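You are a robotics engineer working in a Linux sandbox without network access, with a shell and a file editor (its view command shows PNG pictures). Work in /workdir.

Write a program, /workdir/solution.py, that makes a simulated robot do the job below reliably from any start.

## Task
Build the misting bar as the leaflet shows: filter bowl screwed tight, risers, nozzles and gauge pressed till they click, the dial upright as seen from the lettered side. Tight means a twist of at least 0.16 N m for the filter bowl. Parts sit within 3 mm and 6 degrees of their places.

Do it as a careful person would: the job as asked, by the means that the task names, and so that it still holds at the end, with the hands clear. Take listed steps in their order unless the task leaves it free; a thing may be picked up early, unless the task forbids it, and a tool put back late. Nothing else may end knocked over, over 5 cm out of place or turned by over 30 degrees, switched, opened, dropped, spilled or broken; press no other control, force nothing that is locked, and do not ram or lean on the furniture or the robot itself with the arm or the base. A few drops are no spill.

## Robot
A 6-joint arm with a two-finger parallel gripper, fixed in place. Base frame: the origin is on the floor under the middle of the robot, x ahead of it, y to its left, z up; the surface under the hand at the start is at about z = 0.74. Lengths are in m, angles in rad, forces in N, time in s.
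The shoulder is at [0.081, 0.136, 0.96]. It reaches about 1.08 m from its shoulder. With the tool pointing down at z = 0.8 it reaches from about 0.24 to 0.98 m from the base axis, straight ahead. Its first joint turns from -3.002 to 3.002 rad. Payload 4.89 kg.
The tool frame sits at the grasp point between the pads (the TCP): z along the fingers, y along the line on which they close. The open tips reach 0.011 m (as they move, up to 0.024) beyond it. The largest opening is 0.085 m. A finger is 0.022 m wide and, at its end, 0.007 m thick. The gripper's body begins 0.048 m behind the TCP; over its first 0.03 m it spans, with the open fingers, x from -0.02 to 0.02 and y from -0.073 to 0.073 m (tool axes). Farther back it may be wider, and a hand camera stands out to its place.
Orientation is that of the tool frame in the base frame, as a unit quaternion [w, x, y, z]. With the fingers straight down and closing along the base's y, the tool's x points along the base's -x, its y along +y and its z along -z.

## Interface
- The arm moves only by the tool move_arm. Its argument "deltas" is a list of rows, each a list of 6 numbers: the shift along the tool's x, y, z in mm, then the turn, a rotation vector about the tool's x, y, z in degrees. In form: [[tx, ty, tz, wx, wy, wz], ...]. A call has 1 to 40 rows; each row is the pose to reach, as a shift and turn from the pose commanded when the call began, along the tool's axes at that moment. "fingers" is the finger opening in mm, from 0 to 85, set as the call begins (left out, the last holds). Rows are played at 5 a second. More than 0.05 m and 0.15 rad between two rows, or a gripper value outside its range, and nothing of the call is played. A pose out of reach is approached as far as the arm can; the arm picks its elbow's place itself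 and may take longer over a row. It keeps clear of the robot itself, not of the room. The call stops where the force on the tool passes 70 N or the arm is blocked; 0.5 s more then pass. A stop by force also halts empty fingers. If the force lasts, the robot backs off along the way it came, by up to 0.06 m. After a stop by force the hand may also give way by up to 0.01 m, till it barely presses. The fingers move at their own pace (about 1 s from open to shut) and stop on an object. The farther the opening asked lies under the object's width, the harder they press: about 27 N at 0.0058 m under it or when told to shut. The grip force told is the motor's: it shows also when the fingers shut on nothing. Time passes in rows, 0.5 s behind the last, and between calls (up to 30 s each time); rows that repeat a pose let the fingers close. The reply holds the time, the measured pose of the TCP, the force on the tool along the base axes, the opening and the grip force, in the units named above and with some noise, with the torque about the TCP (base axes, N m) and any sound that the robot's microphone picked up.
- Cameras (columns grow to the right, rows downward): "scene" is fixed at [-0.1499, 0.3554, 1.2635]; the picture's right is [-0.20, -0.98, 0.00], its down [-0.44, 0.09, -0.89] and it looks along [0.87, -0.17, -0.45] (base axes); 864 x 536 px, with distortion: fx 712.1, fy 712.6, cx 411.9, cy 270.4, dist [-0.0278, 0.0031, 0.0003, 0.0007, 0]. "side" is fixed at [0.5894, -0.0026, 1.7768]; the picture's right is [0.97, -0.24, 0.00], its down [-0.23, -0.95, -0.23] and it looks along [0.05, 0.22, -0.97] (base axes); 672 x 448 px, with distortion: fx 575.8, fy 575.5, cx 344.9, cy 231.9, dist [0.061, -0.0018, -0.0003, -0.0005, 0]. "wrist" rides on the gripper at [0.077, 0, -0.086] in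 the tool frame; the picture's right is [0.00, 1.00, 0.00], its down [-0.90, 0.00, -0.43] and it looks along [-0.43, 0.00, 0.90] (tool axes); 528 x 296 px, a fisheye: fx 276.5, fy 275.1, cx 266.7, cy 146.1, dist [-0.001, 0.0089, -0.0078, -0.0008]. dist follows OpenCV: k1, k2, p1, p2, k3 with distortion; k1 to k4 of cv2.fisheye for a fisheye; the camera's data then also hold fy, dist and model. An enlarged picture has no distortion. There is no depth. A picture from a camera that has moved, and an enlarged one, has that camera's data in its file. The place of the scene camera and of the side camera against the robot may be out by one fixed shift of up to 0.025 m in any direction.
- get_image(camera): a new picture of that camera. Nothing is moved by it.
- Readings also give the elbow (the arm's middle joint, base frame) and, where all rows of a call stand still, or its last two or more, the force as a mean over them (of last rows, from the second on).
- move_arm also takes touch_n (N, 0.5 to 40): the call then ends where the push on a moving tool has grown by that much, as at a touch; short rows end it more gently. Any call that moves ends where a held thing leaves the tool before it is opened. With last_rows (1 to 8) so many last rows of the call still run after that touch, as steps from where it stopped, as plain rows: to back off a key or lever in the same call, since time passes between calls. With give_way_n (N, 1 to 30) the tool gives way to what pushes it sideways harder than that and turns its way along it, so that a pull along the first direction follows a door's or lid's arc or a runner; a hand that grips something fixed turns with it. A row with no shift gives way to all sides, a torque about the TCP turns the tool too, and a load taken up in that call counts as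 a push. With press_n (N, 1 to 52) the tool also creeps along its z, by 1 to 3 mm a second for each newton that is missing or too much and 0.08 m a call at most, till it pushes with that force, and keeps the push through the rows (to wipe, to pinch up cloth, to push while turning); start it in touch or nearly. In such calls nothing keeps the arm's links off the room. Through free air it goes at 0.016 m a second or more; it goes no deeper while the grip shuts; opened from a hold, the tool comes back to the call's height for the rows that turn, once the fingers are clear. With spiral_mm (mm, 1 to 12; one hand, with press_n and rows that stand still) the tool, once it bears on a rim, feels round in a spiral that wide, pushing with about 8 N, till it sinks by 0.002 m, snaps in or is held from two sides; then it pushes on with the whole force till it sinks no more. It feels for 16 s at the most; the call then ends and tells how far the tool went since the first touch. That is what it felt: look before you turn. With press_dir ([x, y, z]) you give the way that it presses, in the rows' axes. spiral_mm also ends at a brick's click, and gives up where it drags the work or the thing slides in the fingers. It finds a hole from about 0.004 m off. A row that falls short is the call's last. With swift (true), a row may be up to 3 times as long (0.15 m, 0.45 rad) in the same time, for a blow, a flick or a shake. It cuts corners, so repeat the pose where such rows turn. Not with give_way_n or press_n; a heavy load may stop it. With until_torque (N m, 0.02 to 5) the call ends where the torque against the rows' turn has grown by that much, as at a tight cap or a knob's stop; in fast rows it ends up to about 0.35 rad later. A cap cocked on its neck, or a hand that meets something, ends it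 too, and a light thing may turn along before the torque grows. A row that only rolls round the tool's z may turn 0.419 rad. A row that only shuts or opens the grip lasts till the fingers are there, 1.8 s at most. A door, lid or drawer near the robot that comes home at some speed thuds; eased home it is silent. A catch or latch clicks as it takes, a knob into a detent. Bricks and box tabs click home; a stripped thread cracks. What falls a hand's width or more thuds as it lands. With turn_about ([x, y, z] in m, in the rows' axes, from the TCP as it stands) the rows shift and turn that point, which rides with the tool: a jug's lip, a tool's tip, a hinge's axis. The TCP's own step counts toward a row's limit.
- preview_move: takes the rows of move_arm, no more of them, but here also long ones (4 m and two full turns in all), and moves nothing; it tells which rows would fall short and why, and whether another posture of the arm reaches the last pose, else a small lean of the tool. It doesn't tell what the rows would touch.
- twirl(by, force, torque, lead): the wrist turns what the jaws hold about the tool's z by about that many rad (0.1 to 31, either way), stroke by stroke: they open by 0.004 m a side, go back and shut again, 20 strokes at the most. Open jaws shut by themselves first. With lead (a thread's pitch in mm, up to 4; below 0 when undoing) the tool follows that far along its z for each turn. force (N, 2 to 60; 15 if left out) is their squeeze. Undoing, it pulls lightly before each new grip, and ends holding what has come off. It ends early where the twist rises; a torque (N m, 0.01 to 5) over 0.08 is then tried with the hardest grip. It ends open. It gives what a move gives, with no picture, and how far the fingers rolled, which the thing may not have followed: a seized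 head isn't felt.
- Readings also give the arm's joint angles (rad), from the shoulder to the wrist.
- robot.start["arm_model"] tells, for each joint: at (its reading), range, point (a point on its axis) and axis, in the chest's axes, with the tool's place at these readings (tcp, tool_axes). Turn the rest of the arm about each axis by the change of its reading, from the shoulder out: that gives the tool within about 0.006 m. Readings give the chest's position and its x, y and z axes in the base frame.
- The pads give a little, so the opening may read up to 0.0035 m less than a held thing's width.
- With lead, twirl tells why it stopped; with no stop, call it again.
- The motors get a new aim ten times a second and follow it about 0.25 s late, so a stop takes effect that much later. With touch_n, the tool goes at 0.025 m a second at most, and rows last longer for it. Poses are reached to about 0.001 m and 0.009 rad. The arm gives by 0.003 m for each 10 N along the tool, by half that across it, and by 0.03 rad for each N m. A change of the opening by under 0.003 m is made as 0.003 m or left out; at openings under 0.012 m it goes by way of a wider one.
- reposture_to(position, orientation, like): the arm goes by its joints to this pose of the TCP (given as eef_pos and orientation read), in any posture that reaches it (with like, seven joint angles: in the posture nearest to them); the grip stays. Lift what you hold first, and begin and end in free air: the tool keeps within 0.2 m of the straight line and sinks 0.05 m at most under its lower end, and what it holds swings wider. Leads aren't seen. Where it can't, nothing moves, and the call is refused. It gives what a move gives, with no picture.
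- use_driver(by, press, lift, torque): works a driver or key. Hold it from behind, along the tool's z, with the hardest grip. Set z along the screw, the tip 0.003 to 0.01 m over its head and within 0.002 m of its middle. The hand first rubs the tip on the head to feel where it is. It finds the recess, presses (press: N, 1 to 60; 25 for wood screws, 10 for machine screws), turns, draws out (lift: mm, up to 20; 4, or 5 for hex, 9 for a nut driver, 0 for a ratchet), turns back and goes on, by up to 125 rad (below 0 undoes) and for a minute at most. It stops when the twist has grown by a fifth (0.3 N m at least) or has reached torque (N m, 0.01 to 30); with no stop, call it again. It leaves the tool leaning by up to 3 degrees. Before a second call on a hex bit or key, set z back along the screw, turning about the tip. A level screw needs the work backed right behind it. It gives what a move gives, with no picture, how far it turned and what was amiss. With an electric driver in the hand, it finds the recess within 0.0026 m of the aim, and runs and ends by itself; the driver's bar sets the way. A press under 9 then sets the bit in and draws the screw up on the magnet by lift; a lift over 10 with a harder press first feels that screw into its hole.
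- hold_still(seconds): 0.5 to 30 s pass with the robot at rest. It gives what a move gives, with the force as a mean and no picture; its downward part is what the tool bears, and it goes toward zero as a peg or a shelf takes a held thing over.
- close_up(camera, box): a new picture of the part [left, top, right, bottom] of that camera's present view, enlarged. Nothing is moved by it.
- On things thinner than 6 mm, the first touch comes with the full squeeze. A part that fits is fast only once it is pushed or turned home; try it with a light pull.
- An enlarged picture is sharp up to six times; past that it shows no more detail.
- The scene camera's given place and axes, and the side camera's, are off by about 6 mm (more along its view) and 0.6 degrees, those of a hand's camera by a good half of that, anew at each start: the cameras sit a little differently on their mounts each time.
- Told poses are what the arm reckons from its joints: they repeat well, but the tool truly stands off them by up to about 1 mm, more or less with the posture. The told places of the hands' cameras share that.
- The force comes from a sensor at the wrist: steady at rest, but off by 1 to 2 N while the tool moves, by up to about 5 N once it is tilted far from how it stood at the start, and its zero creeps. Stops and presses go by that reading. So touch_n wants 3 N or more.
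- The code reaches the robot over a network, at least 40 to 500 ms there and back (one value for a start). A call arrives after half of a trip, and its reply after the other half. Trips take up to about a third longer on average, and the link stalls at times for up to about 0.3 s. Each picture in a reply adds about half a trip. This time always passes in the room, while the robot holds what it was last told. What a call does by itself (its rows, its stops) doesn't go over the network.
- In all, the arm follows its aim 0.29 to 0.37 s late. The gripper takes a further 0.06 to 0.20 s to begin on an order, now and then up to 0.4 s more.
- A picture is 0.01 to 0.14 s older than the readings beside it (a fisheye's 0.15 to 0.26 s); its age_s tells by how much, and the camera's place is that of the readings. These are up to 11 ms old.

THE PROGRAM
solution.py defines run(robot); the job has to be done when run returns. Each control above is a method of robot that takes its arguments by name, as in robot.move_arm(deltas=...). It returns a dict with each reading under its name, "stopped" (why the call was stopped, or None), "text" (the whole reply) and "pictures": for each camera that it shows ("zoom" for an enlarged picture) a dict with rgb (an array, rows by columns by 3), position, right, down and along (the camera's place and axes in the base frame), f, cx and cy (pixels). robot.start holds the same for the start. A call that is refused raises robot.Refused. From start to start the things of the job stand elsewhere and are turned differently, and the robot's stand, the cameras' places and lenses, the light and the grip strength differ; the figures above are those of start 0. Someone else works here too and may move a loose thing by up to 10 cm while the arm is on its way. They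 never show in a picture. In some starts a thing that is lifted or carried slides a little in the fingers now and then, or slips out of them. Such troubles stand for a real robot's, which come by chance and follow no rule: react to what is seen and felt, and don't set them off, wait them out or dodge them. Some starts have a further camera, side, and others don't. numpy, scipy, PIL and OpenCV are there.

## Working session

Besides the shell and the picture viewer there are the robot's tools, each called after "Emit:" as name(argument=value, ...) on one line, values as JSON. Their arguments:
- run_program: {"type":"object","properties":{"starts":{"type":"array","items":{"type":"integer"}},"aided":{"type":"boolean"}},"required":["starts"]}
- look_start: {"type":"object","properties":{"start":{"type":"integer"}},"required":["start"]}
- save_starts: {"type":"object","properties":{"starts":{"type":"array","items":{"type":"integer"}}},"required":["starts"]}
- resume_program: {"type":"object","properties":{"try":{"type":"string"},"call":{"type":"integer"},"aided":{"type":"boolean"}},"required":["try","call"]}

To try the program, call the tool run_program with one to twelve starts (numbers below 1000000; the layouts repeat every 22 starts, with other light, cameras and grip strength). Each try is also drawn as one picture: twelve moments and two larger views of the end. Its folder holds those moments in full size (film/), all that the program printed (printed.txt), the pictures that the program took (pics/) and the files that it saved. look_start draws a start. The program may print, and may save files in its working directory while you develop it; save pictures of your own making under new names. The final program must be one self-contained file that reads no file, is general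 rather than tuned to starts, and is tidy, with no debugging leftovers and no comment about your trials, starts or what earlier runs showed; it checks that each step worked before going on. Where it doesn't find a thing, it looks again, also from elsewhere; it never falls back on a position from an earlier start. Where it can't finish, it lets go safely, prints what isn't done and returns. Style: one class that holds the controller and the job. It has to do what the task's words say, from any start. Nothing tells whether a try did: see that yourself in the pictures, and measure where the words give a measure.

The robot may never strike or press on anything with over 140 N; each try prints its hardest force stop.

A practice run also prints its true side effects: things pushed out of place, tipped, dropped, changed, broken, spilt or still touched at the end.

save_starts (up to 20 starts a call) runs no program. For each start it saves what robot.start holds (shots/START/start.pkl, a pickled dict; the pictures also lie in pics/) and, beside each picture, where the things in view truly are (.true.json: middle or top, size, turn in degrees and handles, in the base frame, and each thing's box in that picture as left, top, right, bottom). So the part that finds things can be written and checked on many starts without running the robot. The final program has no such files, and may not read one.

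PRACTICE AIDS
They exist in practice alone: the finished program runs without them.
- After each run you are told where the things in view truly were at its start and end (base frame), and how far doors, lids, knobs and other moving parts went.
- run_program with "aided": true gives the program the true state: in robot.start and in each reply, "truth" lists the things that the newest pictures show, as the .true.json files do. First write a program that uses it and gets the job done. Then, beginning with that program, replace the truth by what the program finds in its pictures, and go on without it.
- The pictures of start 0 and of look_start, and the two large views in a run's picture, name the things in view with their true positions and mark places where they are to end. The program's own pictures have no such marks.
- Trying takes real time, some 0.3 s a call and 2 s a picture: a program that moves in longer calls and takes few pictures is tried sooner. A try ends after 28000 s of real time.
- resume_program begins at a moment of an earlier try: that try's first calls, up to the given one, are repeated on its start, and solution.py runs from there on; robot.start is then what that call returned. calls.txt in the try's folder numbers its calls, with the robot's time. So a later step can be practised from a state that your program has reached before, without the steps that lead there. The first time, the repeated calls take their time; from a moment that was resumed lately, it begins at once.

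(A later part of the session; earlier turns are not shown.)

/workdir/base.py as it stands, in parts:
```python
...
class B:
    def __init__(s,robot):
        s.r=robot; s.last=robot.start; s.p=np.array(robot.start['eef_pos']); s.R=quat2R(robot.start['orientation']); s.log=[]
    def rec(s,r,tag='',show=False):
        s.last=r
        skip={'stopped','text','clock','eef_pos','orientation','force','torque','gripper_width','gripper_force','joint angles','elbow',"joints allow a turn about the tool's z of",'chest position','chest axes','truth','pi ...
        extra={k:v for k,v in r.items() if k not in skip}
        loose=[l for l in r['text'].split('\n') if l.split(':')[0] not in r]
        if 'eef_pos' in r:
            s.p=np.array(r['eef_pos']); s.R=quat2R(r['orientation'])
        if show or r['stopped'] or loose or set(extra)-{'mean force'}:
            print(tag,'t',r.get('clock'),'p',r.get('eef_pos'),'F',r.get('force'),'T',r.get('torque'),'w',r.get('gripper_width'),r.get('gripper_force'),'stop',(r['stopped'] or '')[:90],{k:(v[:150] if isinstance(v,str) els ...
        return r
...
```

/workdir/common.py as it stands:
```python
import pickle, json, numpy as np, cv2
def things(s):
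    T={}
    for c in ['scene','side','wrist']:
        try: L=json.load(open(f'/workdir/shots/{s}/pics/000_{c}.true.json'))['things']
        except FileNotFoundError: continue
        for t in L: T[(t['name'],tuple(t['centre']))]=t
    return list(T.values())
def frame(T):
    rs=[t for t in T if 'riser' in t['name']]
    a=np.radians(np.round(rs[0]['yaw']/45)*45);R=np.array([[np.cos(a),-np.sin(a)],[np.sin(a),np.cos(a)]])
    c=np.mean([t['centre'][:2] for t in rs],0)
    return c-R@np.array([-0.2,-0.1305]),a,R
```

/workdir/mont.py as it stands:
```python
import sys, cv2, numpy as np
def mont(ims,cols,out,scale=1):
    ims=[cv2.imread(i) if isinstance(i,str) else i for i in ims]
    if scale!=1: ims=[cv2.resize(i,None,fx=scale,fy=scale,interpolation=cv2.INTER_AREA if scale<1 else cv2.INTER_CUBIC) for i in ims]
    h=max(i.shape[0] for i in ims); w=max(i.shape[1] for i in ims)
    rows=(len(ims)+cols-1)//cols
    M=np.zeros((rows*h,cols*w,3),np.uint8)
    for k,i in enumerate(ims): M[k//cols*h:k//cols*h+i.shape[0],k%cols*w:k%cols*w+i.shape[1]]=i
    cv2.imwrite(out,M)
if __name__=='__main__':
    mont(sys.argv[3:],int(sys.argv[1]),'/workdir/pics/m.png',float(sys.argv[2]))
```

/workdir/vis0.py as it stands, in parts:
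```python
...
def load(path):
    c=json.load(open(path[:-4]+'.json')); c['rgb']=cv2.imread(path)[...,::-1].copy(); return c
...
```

View /workdir/pics/m.png

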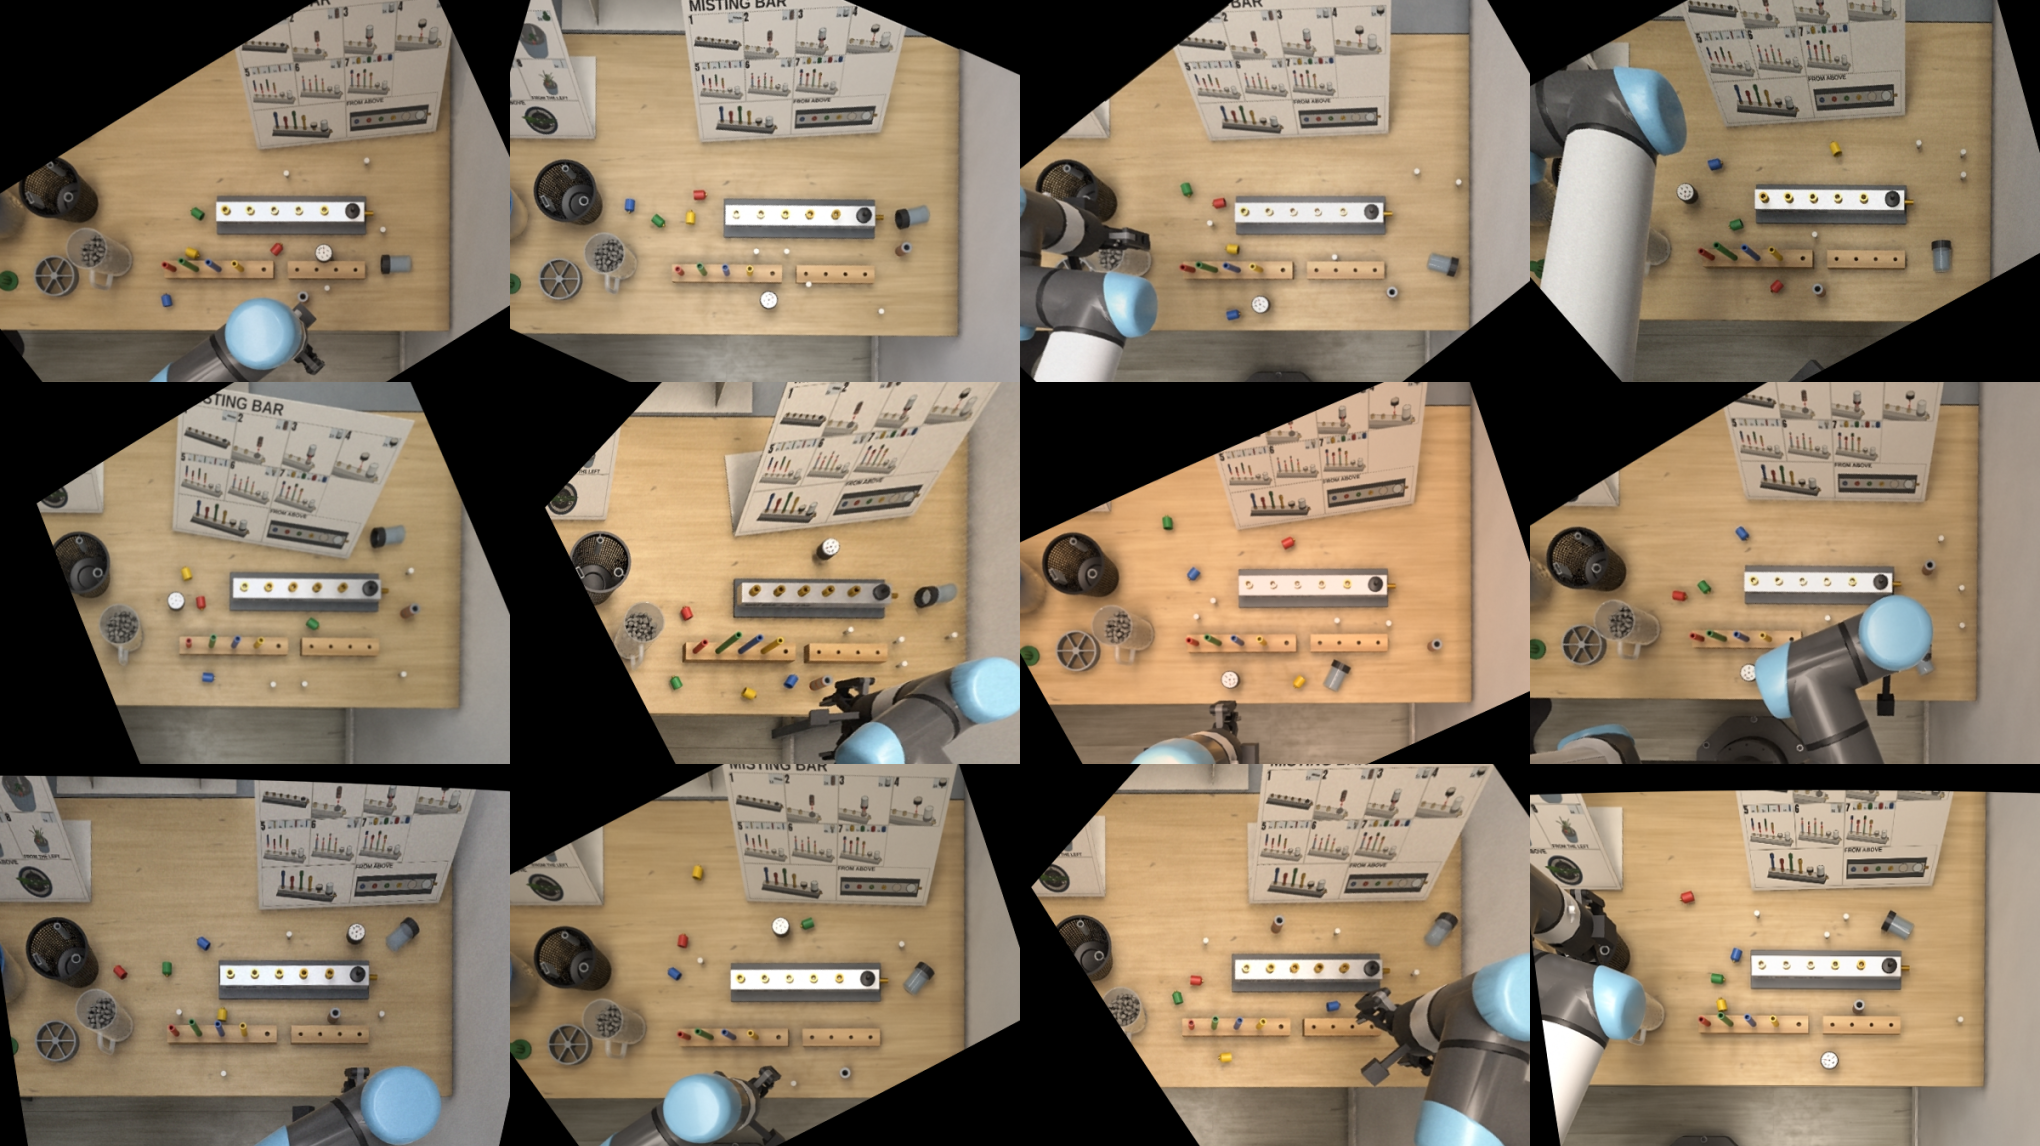

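```bash
cd /workdir
cat > core.py <<'E'
"""Builds the misting bar of the leaflet with one arm and its hand camera."""
from types import SimpleNamespace as Record

import cv2
import numpy as np
from scipy import ndimage
from scipy.optimize import least_squares
from scipy.spatial.transform import Rotation

MM = 0.001
UP = np.array([0.0, 0.0, 1.0])
TABLE_Z = 0.74

# The arm and the hand.
SHOULDER = np.array([0.06, 0.0, 0.96])
UPPER_ARM, FOREARM, WRIST_1, WRIST_2, HAND = 0.425, 0.392, 0.134, 0.100, 0.2421
JOINT_LOW = np.array([-2.0, -0.35, 0.30, -1.0, 0.35, -2.9])
JOINT_HIGH = np.array([2.3, 1.70, 2.50, 4.0, 2.60, 2.9])
LENS = np.array([0.077, 0.0, -0.086])
LENS_AXES = np.array([[0.0, 1.0, 0.0], [-0.9026, 0.0, -0.4304], [-0.4304, 0.0, 0.9026]])
OPEN = 0.085


def unit(v):
    return v / np.linalg.norm(v, axis=-1, keepdims=True)


def dot(a, b):
    return np.sum(a * b, axis=-1)


def turn(rotation_vector):
    return Rotation.from_rotvec(rotation_vector).as_matrix()


def heading(angle):
    return np.stack([np.cos(angle), np.sin(angle), np.zeros_like(angle)], -1)


class Assembler:
    def __init__(self, robot):
        self.robot = robot
        self.lens = robot.start["pictures"]["wrist"]
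        self.mount = np.zeros(6)
        self.origin, self.axes = np.array([0.0, 0.0, TABLE_Z]), np.eye(3)
        self.wall = np.inf
        self.held = None
        self.note(robot.start)

    # ---- kinematics ----

    @staticmethod
    def links(q):
        """Joint positions and the tool pose for rows of joint angles."""
        out, left = heading(q[:, 0]), heading(q[:, 0] + np.pi / 2)

        def lean(angle):
            return np.sin(angle)[:, None] * out + np.cos(angle)[:, None] * UP

        pitch = q[:, 1] + q[:, 2] - q[:, 3]
        elbow = SHOULDER + UPPER_ARM * lean(q[:, 1])
        wrist0 = elbow + FOREARM * lean(q[:, 1] + q[:, 2])
        wrist1 = wrist0 + WRIST_1 * left
        ahead = lean(pitch + np.pi / 2)
        wrist2 = wrist1 + WRIST_2 * ahead
        z = np.cos(q[:, 4:5]) * left + np.sin(q[:, 4:5]) * lean(pitch + np.pi)
        x = -np.cos(q[:, 5:]) * ahead - np.sin(q[:, 5:]) * np.cross(z, ahead)
        return Record(left=left, ahead=ahead, elbow=elbow, wrist0=wrist0, wrist1=wrist1, wrist2=wrist2,
                      p=wrist2 + HAND * z, R=np.stack([x, np.cross(z, x), z], -1))

    @staticmethod
    def joints(p, R):
        """Joint angles for rows of tool poses; NaN where the arm cannot reach."""
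        x, z = R[:, :, 0], R[:, :, 2]
        wrist = p - HAND * z - SHOULDER
        with np.errstate(invalid="ignore"):
            pan = np.arctan2(wrist[:, 1], wrist[:, 0]) - np.arcsin(WRIST_1 / np.hypot(wrist[:, 0], wrist[:, 1]))
            pan = (pan + np.pi) % (2 * np.pi) - np.pi
            out, left = heading(pan), heading(pan + np.pi / 2)
            pitch = np.arctan2(-dot(z, out), -z[:, 2])
            ahead = np.cos(pitch)[:, None] * out - np.sin(pitch)[:, None] * UP
            wrist = wrist - WRIST_2 * ahead
            far, high = dot(wrist, out), wrist[:, 2]
            bend = np.arccos((far ** 2 + high ** 2 - UPPER_ARM ** 2 - FOREARM ** 2) / (2 * UPPER_ARM * FOREARM))
            lift = np.arctan2(far, high) - np.arctan2(FOREARM * np.sin(bend), UPPER_ARM + FOREARM * np.cos(bend))
            roll = np.arctan2(-dot(x, np.cross(z, ahead)), -dot(x, ahead))
            return np.stack([pan, lift, bend, lift + bend - pitch, np.arccos(dot(z, left)), roll], -1)

    @staticmethod
    def tip(width):
        """How far the fingertips reach beyond the TCP at this opening."""
        return 0.024 - 0.057 * (1 - np.cos(np.arcsin(width / 0.114 - 0.103)))

    # ---- collisions ----

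    def hand_spheres(self, width):
        """The hand as rows of x, y, z and radius in the tool frame."""
        finger = [(x, y, 0, 0) for x in (-11, 11) for y in (0, 7.5)]
        finger += [(x, 4, z, 4) for x in (-7, 0, 7) for z in (-4, -12, -20, -29)]
        finger += [(x, y, z, r) for x in (-6, 6) for y, z, r in ((9, -11, 5), (9, -20, 6), (9, -30, 6), (11, -42, 9),
                                                                 (21, -52, 10))]
        finger = np.array(finger) * MM + [0, width / 2, self.tip(width), 0]
        knuckle = np.array([0, 0.054, -0.078, 0.018])
        side = np.vstack([finger, knuckle, (knuckle + finger[-1] * [0, 1, 1, 1.6]) / 2])
        body = np.array([(0, 0, -75, 30), (0, 0, -105, 43), (0, 0, -135, 43), (83, 0, -99, 26), (55, 0, -115, 18),
                         (-50, 0, -110, 27)]) * MM
        return np.vstack([side, side * [1, -1, 1, 1], body])

    def room(self, points):
        """Distance from points to the nearest thing that is known to be in the way."""
        local = (points - self.origin) @ self.axes
        return np.minimum(local[..., 2] - 0.28, self.wall - local[..., 0])

    def clearance(self, q, width):
        """Least gap between the robot and its surroundings for rows of joint angles."""
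        gap = np.full(len(q), -1.0)
        valid = np.all(np.isfinite(q), axis=1)
        arm = self.links(q[valid])
        hand = self.hand_spheres(width)
        centres = [arm.elbow, arm.elbow + 0.14 * arm.left, (arm.elbow + arm.wrist0) / 2,
                   arm.wrist0 - 0.02 * arm.left, arm.wrist0 + 0.06 * arm.left, arm.wrist1 - 0.015 * arm.ahead,
                   arm.wrist2 - 0.015 * arm.R[:, :, 2], arm.wrist2 + 0.06 * arm.R[:, :, 2]]
        radii = np.r_[hand[:, 3], 0.085, 0.085, 0.06, 0.07, 0.06, 0.07, 0.07, 0.05]
        points = np.concatenate([arm.p[:, None] + hand[:, :3] @ arm.R.transpose(0, 2, 1), np.stack(centres, 1)], 1)
        gap[valid] = (self.room(points) - radii).min(axis=1)
        return gap

    def postures(self, p, R):
        """Like joints, but also NaN outside the joint ranges that keep the arm off its own body."""
        q = self.joints(p, R)
        q[~np.all((q > JOINT_LOW) & (q < JOINT_HIGH), axis=1)] = np.nan
        return q

    # ---- moving ----

    def note(self, reply):
        self.reply = reply
        self.p = np.array(reply["eef_pos"], float)
        self.R = Rotation.from_quat(np.roll(reply["orientation"], -1)).as_matrix()
        self.q = np.delete(reply["joint angles"], 2)
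        self.width = float(np.clip(reply["gripper_width"], 0, OPEN))
        return reply

    def play(self, p, R, **options):
        """Sends rows of tool poses to the arm; True if they were played to their end."""
        for first in range(0, len(p), 40):
            shifts = (p[first:first + 40] - self.p) @ self.R / MM
            turns = Rotation.from_matrix(self.R.T @ R[first:first + 40]).as_rotvec(degrees=True)
            reply = self.note(self.robot.move_arm(deltas=np.hstack([shifts, turns]).tolist(), **options))
            if reply["stopped"] or any(key.startswith("out of reach") for key in reply):
                return False
        return True

    @staticmethod
    def line(p0, R0, p1, R1, step):
        """Poses along a straight line, without the first."""
        swing = Rotation.from_matrix(R1 @ R0.T).as_rotvec()
        count = int(max(np.linalg.norm(p1 - p0) / step, np.linalg.norm(swing) / 0.1)) + 1
        share = np.arange(1, count + 1)[:, None] / count
        return p0 + share * (p1 - p0), turn(share * swing) @ R0

    def follow(self, path, **options):
        """Plays a finely sampled joint path in as few rows as the arm accepts, and lets the arm settle."""
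        arm = self.links(path)
        rows, p, R = [], self.p, self.R
        for k in range(1, len(path)):
            if np.linalg.norm(arm.p[k] - p) > 0.044 or np.trace(R.T @ arm.R[k]) < 1 + 2 * np.cos(0.135):
                rows.append(k - 1)
                p, R = arm.p[k - 1], arm.R[k - 1]
        rows += [len(path) - 1] * 3
        return self.play(arm.p[rows], arm.R[rows], **options)

    @staticmethod
    def between(stops):
        """A joint path through the given postures."""
        legs = [np.linspace(a, b, int(np.abs(b - a) @ [1, 1, 1, 0.5, 0.5, 0.5] / 0.012) + 2)
                for a, b in zip(stops, stops[1:])]
        return np.vstack(legs)

    def raised(self, q, rise):
        """Postures that lift the tool from q, drawing it in where the arm would not reach."""
        arm = self.links(q[None])
        share = np.linspace(0, 1, 5)[1:, None]
        for pull in (0.0, 0.4, 1.0, -0.4):
            way = UP + pull * unit((SHOULDER - arm.p[0]) * [1, 1, 0])
            stops = self.postures(arm.p + share * rise * way, np.repeat(arm.R, len(share), 0))
            if np.all(np.isfinite(stops)):
                return list(stops)
        return []

    def travel(self, goal, width):
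        """Takes the arm to a posture along a path that keeps clear of everything known."""
        start = self.joints(self.p[None], self.R[None])[0]
        best, best_path = -np.inf, None
        for height, tucked in ((0, 0), (0.12, 0), (0.2, 0), (0.28, 0), (0.38, 0), (0.28, 1), (0.38, 1)):
            up, down = [self.raised(q, max(TABLE_Z + height - self.links(q[None]).p[0, 2], 0)) for q in (start, goal)]
            middle = [np.array([q[0], -0.1, 1.8, 1.9, np.pi / 2, q[5]]) for q in (start, goal)] if tucked else []
            path = self.between([start] + up + middle + down[::-1] + [goal])
            gaps = self.clearance(path[::2], max(width, self.width))
            p = self.links(path[::2]).p
            wanted = np.minimum(gaps[0] + 0.2 * np.linalg.norm(p - p[0], axis=1),
                                gaps[-1] + 0.2 * np.linalg.norm(p - p[-1], axis=1))
            spare = np.min(gaps - np.minimum(wanted, 0.03))
            if spare > best:
                best, best_path = spare, path
            if spare > -0.002:
                break
        fingers = {} if self.held else {"fingers": width / MM}
        return best > -0.015 and self.follow(best_path, **fingers)

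    # ---- pictures ----

    def camera(self, picture, mount=None):
        mount = self.mount if mount is None else mount
        return picture.position + mount[:3] @ picture.axes, turn(mount[3:]) @ picture.axes

    def photo(self, target, radius):
        """An enlarged picture from the hand camera that shows a ball about the target."""
        seen = LENS_AXES @ ((target - self.p) @ self.R - LENS)
        aside = np.hypot(seen[0], seen[1]) + 1e-9
        centre = seen[:2] / aside * np.arctan2(aside, seen[2]) * self.lens["f"] + [self.lens["cx"], self.lens["cy"]]
        size = np.array(self.lens["rgb"].shape[1::-1])
        half = max(np.arctan2(radius, np.linalg.norm(seen)) * self.lens["f"], 40)
        centre = np.clip(centre, 10, size - 10)
        box = np.r_[np.maximum(centre - half, 0), np.minimum(centre + half, size)]
        return self.robot.close_up(camera="wrist", box=[int(v) for v in box])["pictures"]["zoom"]

    def viewpoint(self, target, distance, direction, roll=None):
        """Moves the camera to look at the target from as near the given direction as it can."""
        grid = np.meshgrid(np.radians([0, 15, 30, 45]), np.radians(np.arange(0, 360, 30)),
                           np.radians(np.arange(0, 360, 30)), [1.0, 1.2])
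        tilt, azimuth, yaw, stretch = (g.ravel() for g in grid)
        R = turn(tilt[:, None] * heading(azimuth)) @ turn(yaw[:, None] * UP) @ np.diag([-1.0, 1.0, -1.0])
        sight = R @ unit(np.array([-0.3, 0.0, 1.0]))
        q = self.postures(target - distance * stretch[:, None] * sight - R @ LENS, R)
        cost = np.arccos(np.clip(-sight @ unit(direction), -1, 1)) + (stretch - 1) + 0.03 * np.abs(q - self.q).sum(1)
        if roll is not None:
            cost += 0.3 * np.abs(q[:, 5] - roll)
        cost[self.clearance(q, OPEN) < 0.02] = np.inf
        return any(np.isfinite(cost[k]) and self.travel(q[k], OPEN) for k in np.argsort(cost)[:3])
E
cat > solution.py <<'E'
import sys; sys.path.insert(0,'/workdir')
from core import *
import pickle, time
from common import frame
def run(robot):
    A=Assembler(robot); T=robot.start['truth']
    seen={(t['name'],tuple(t['centre'])):t for t in T}
    o,a,R=frame(list(seen.values())); A.origin=np.r_[o,0.74]; A.axes=turn(a*UP); A.wall=0.36
    W=lambda *v: A.origin+A.axes@np.array(v)
    A.play(*A.line(A.p,A.R,np.r_[A.p[:2],max(A.p[2],1.08)],A.R,0.04))
    out=[]
    def shot(tag,P,r):
        c=A.photo(P,r); c.update(tag=tag,p=A.p,R=A.R,q=A.q,w=A.width); out.append(c)
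    t0=time.time()
    plan=[((0,0),(0,-0.3)),((0.22,0.05),(0.1,0.1)),((0.22,-0.05),(-0.6,0.1)),((0.2,0),(-0.1,-0.7)),((0,-0.1),(0,0.4)),((0,0.05),(-0.1,0.0)),
          ((-0.1,-0.05),(0.6,-0.1)),((-0.3,0),(0.1,-0.7)),((-0.3,0.1),(0,0)),((-0.3,-0.1),(0,0.4)),((-0.25,-0.05),(-0.6,0))]
    for k,(t,d) in enumerate(plan):
        ok=A.viewpoint(W(*t,0),0.46,A.axes@np.r_[d,1],roll=[0,1.5,1.5,0,-1.5,-1.5,0,1.5,1.5,0,0][k])
        print(k,ok,np.round(A.q,1),np.round((A.p+A.R@LENS-A.origin)@A.axes,2),A.reply['clock'],A.reply['stopped'])
        if k==0: shot('wide',W(*t,0),3)
        shot('survey',W(*t,0),0.30)
        if k in (1,3,4,6,7): shot('cal',W(*[(0.09,0),(-0.1,0)][t[0]<0],0.04),0.09)
    for t in robot.get_image(camera='side').get('truth',[]): seen[(t['name'],tuple(t['centre']))]=t
    pickle.dump(dict(pics=out,truth=list(seen.values()),origin=A.origin,axes=A.axes,start=robot.start),open('survey.pkl','wb'))
    print('real',time.time()-t0)
E
```

```text
(no output)
```

Emit:
run_program(starts=[101,102], aided=true)

```text
start 101: the program ran to its end; ended at 38 s after 30 calls; force stops 0; side effects: none; picture: runs/018_start101/film.png
truly, at the start (base frame, m): nozzle strainer middle [0.251, -0.381, 0.752], turned -137.0 degrees; nozzle strainer middle [0.457, -0.572, 0.752], turned -69.0 degrees; nozzle strainer middle [0.104, -0.523, 0.752], turned -12.0 degrees; nozzle strainer middle [0.155, -0.926, 0.752], turned -153.0 degrees; filter cartridge middle [0.037, -0.623, 0.763], turned -129.0 degrees; blue riser middle [0.277, -0.501, 0.799], turned -135.0 degrees; blue mist nozzle middle [0.485, -0.507, 0.751], turned 9.0 degrees; red riser middle [0.351, -0.427, 0.784], turned -135.0 degrees; red mist nozzle middle [0.523, -0.578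, 0.751], turned -54.0 degrees; green riser middle [0.314, -0.464, 0.807], turned -135.0 degrees; green mist nozzle middle [0.345, -0.806, 0.751], turned 65.0 degrees; yellow riser middle [0.241, -0.537, 0.792], turned -135.0 degrees; yellow mist nozzle middle [0.61, -0.715, 0.751], turned -58.0 degrees; pressure gauge middle [0.375, -0.755, 0.761], turned 55.0 degrees; filter bowl middle [0.071, -0.895, 0.762], turned 96.0 degrees; pumice jug middle [0.458, -0.329, 0.803], turned 135.0 degrees
truly, at the end (base frame, m): nozzle strainer middle [0.251, -0.381, 0.752], turned -137.0 degrees; nozzle strainer middle [0.457, -0.572, 0.752], turned -69.0 degrees; nozzle strainer middle [0.104, -0.523, 0.752], turned -12.0 degrees; nozzle strainer middle [0.155, -0.926, 0.752], turned -153.0 degrees; filter cartridge middle [0.037, -0.623, 0.763], turned -129.0 degrees; blue riser middle [0.277, -0.501, 0.799], turned -135.0 degrees; blue mist nozzle middle [0.485, -0.507, 0.751], turned 9.0 degrees; red riser middle [0.351, -0.427, 0.784], turned -135.0 degrees; red mist nozzle middle [0.523, -0.578, 0.751], turned -54.0 degrees; green riser middle [0.314, -0.464, 0.807], turned -135.0 degrees; green mist nozzle middle [0.345, -0.806, 0.751], turned 65.0 degrees; yellow riser middle [0.241, -0.537, 0.792], turned -135.0 degrees; yellow mist nozzle middle [0.61, -0.715, 0.751], turned -58.0 degrees; pressure gauge middle [0.375, -0.755, 0.761], turned 55.0 degrees; filter bowl middle [0.071, -0.895, 0.762], turned 96.0 degrees; pumice jug middle [0.458, -0.329, 0.803], turned 135.0 degrees
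0 True [-1.7  0.6  0.9  1.3  1.4 -0.1] [ 0.02 -0.12  0.44] 4.6 None
1 True [-1.7  0.9  0.3  1.4  1.3  1.4] [0.16 0.03 0.46] 8.5 None
2 True [-1.6  0.5  1.2  1.9  1.7  1.5] [0.02 0.01 0.41] 10.4 None
3 True [-1.9  0.6  1.   1.7  1.3 -0.3] [ 0.14 -0.2   0.41] 14.2 None
4 True [-1.2  0.7  0.9  1.4  2.1 -1.7] [-0.04  0.03  0.44] 19.3 None
5 True [-1.1  0.7  1.   1.7  2.1 -1.7] [-0.1   0.08  0.45] 21.0 None
6 True [-1.8  0.5  1.1  1.2  1.2  0.2] [-0.   -0.14  0.44] 27.0 None
7 True [-1.6  0.   1.8  1.9  1.   1.1] [-0.26 -0.13  0.44] 29.5 None
8 True [-1.2  0.6  1.   1.5  1.3  1.4] [-0.31  0.1   0.46] 32.0 None
9 True [-1.1  0.8  0.5  0.8  1.6 -0.1] [-0.27  0.    0.45] 35.8 None
10 True [-1.   0.3  1.3  1.5  1.8  0.1] [-0.37 -0.1   0.44] 37.8 None
real 46.80426597595215

start 102: the program ran to its end; ended at 37 s after 30 calls; force stops 0; side effects: none; picture: runs/018_start102/film.png
truly, at the start (base frame, m): nozzle strainer middle [0.256, 0.55, 0.752], turned -134.0 degrees; nozzle strainer middle [0.378, 0.861, 0.752], turned -8.0 degrees; nozzle strainer middle [0.55, 0.695, 0.752], turned 165.0 degrees; nozzle strainer middle [0.59, 0.554, 0.752], turned 157.0 degrees; filter cartridge middle [0.389, 0.58, 0.763], turned 117.0 degrees; blue riser middle [0.258, 0.65, 0.799], turned 0.0 degrees; blue mist nozzle middle [0.256, 0.607, 0.751], turned -65.0 degrees; red riser middle [0.154, 0.65, 0.784], turned 0.0 degrees; red mist nozzle middle [0.314, 0.878, 0.751], turned -19.0 degrees; green riser middle [0.206, 0.65, 0.807], turned 0.0 degrees; green mist nozzle middle [0.18, 0.757, 0.751], turned 11.0 degrees; yellow riser middle [0.31, 0.65, 0.792], turned 0.0 degrees; yellow mist nozzle middle [0.154, 0.847, 0.751], turned 14.0 degrees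; pressure gauge middle [0.705, 0.573, 0.761], turned -140.0 degrees; filter bowl middle [0.699, 0.66, 0.762], turned 15.0 degrees
truly, at the end (base frame, m): nozzle strainer middle [0.256, 0.55, 0.752], turned -134.0 degrees; nozzle strainer middle [0.378, 0.861, 0.752], turned -8.0 degrees; nozzle strainer middle [0.55, 0.695, 0.752], turned 165.0 degrees; nozzle strainer middle [0.59, 0.554, 0.752], turned 157.0 degrees; filter cartridge middle [0.389, 0.58, 0.763], turned 117.0 degrees; blue riser middle [0.258, 0.65, 0.799], turned 0.0 degrees; blue mist nozzle middle [0.256, 0.607, 0.751], turned -65.0 degrees; red riser middle [0.154, 0.65, 0.784], turned 0.0 degrees; red mist nozzle middle [0.314, 0.878, 0.751], turned -19.0 degrees; green riser middle [0.206, 0.65, 0.807], turned 0.0 degrees; green mist nozzle middle [0.18, 0.757, 0.751], turned 11.0 degrees; yellow riser middle [0.31, 0.65, 0.792], turned 0.0 degrees; yellow mist nozzle middle [0.154, 0.847, 0.751], turned 14.0 degrees; pressure gauge middle [0.705, 0.573, 0.761], turned -140.0 degrees; filter bowl middle [0.699, 0.66, 0.762], turned 15.0 degrees; pumice jug middle [0.009, 0.656, 0.803], turned -90.0 degrees
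0 True [0.8 0.9 0.4 1.3 1.3 0.3] [-0.01 -0.12  0.44] 4.2 None
1 True [0.6 0.8 0.8 1.9 1.2 1.7] [ 0.15 -0.07  0.44] 8.1 None
2 True [0.9 0.8 0.8 1.8 1.7 1.4] [ 0.01 -0.04  0.41] 10.7 None
3 True [ 0.6  0.8  0.8  1.7  1.4 -0.4] [ 0.13 -0.22  0.4 ] 14.3 None
4 True [ 1.2  0.9  0.6  1.3  2.1 -1.4] [-0.09 -0.05  0.45] 18.8 None
5 True [ 1.3  0.8  0.7  1.7  2.1 -1.4] [-0.12 -0.02  0.44] 20.6 None
6 True [ 0.9  0.8  0.6  1.2  1.4 -0.2] [-0.05 -0.16  0.44] 24.8 None
7 True [1.  0.2 1.7 2.2 1.1 1.6] [-0.3  -0.14  0.44] 28.9 None
8 True [1.3 0.7 0.8 1.7 1.4 1.8] [-0.36  0.06  0.45] 31.1 None
9 True [1.2 0.7 0.6 1.1 1.5 0.2] [-0.31 -0.11  0.46] 34.9 None
10 True [1.4 0.6 0.8 1.4 1.8 0.4] [-0.41 -0.11  0.43] 36.7 None
real 42.513219594955444
```

```bash
cd /workdir; cd runs/018_start101/pics; python3 /workdir/mont.py 6 0.64 *_zoom.png; cd ..; python3 - <<'E'
import pickle
d=pickle.load(open('survey.pkl','rb'))
for c in d['pics']: print(c['tag'],c['rgb'].shape,c['f'],c['cx'],c['cy'],c.get('age_s'))
print(d['pics'][0].keys())
E
```

```text
wide (528, 528, 3) 153.2 270.3 261.0 0.202
survey (528, 528, 3) 360.3 264.3 292.4 0.216
survey (528, 528, 3) 358.8 263.2 292.3 0.21
cal (528, 528, 3) 1007.8 613.6 590.8 0.224
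survey (528, 528, 3) 358.8 267.4 292.4 0.221
survey (528, 528, 3) 360.3 264.3 292.4 0.226
cal (528, 528, 3) 1025.3 14.0 617.9 0.216
survey (528, 528, 3) 358.8 263.2 292.3 0.229
cal (528, 528, 3) 987.5 578.4 625.3 0.218
survey (528, 528, 3) 358.8 267.4 291.5 0.229
survey (528, 528, 3) 358.9 265.3 292.4 0.218
cal (528, 528, 3) 1191.8 94.5 451.5 0.231
survey (528, 528, 3) 358.8 267.4 292.4 0.214
cal (528, 528, 3) 1155.1 60.3 -79.5 0.204
survey (528, 528, 3) 358.8 263.2 292.3 0.224
survey (528, 528, 3) 358.8 263.2 294.2 0.215
survey (528, 528, 3) 358.9 265.3 291.5 0.202
dict_keys(['position', 'right', 'down', 'along', 'f', 'cx', 'cy', 'age_s', 'rgb', 'tag', 'p', 'R', 'q', 'w'])
```

View /workdir/pics/m.png

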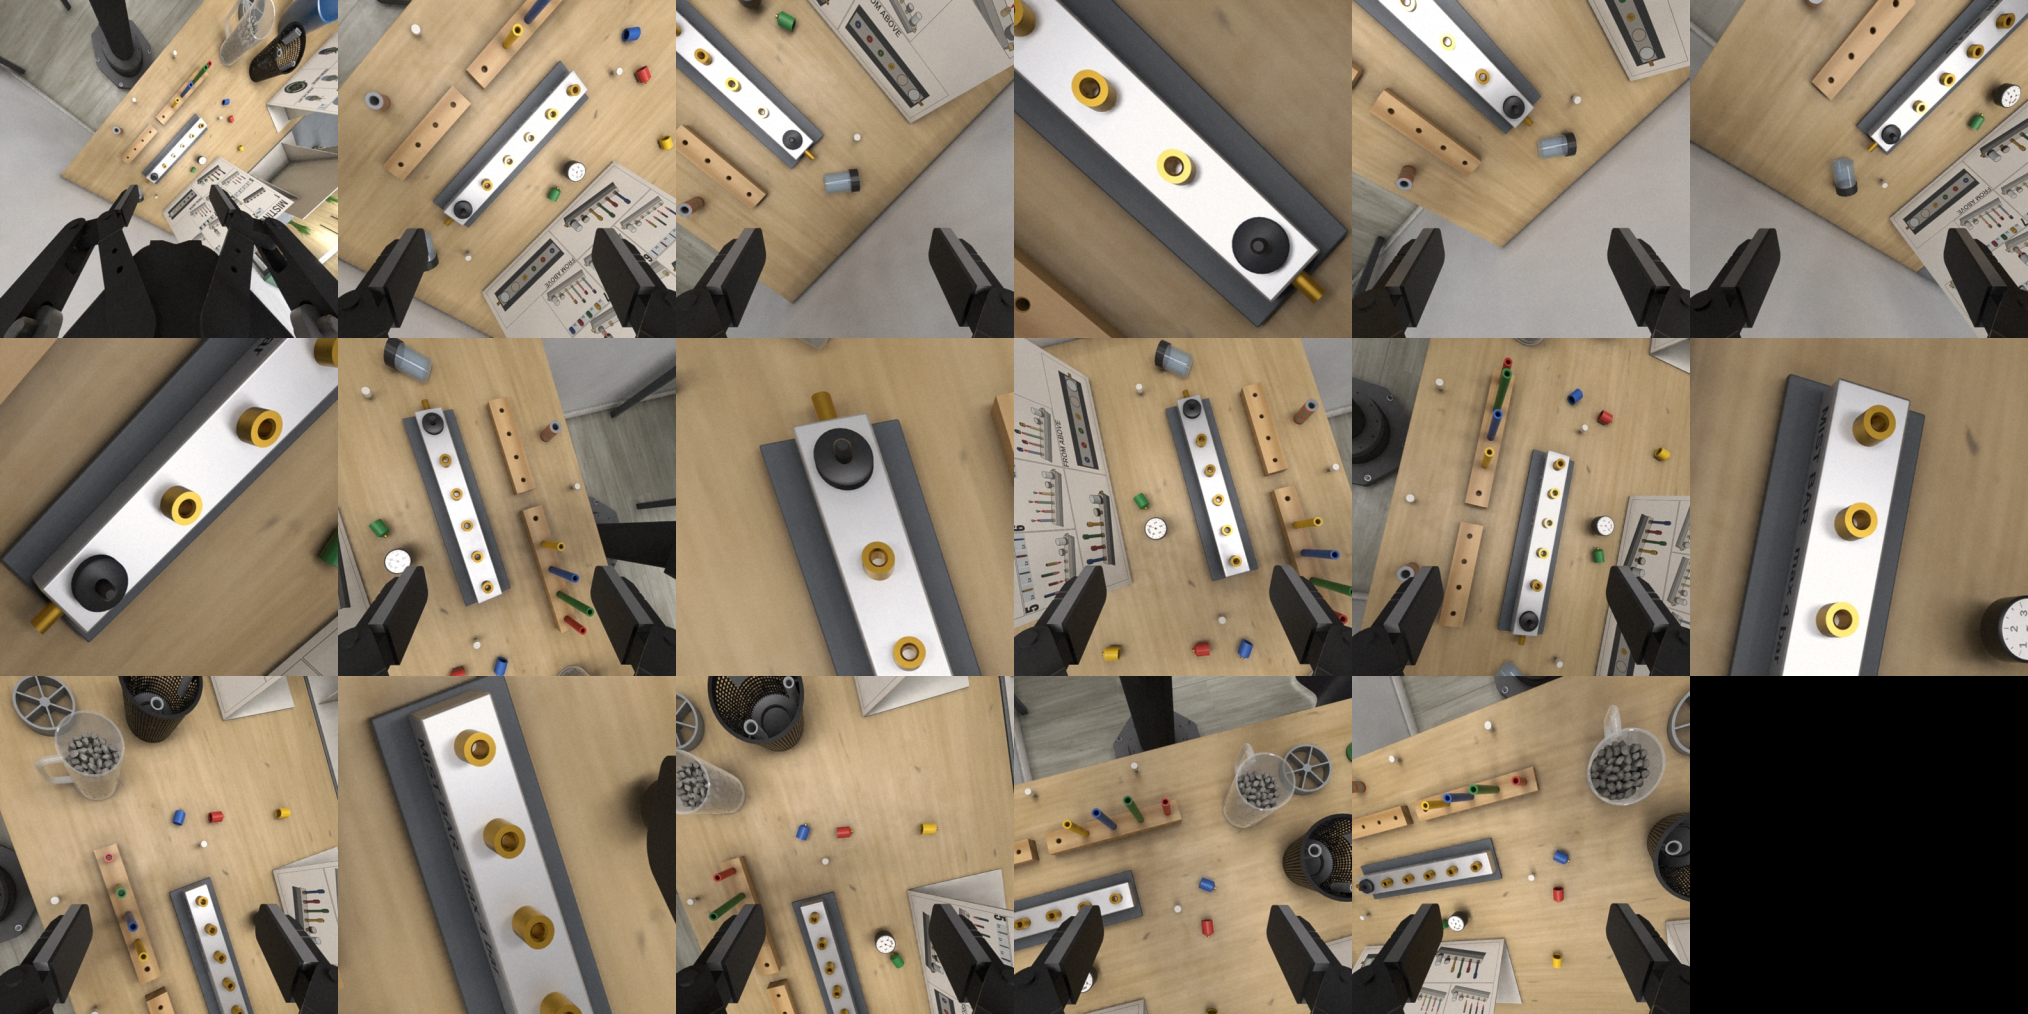

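```bash
cd /workdir; sed -i "s/^        print(k,ok,np.round/        if not ok: print(k,ok,np.round/" solution.py; df -h /workdir | tail -1; du -sh runs/018_start101
```

```text
/dev/vda        252G  1.7G   80G   3% /
29M	runs/018_start101
```

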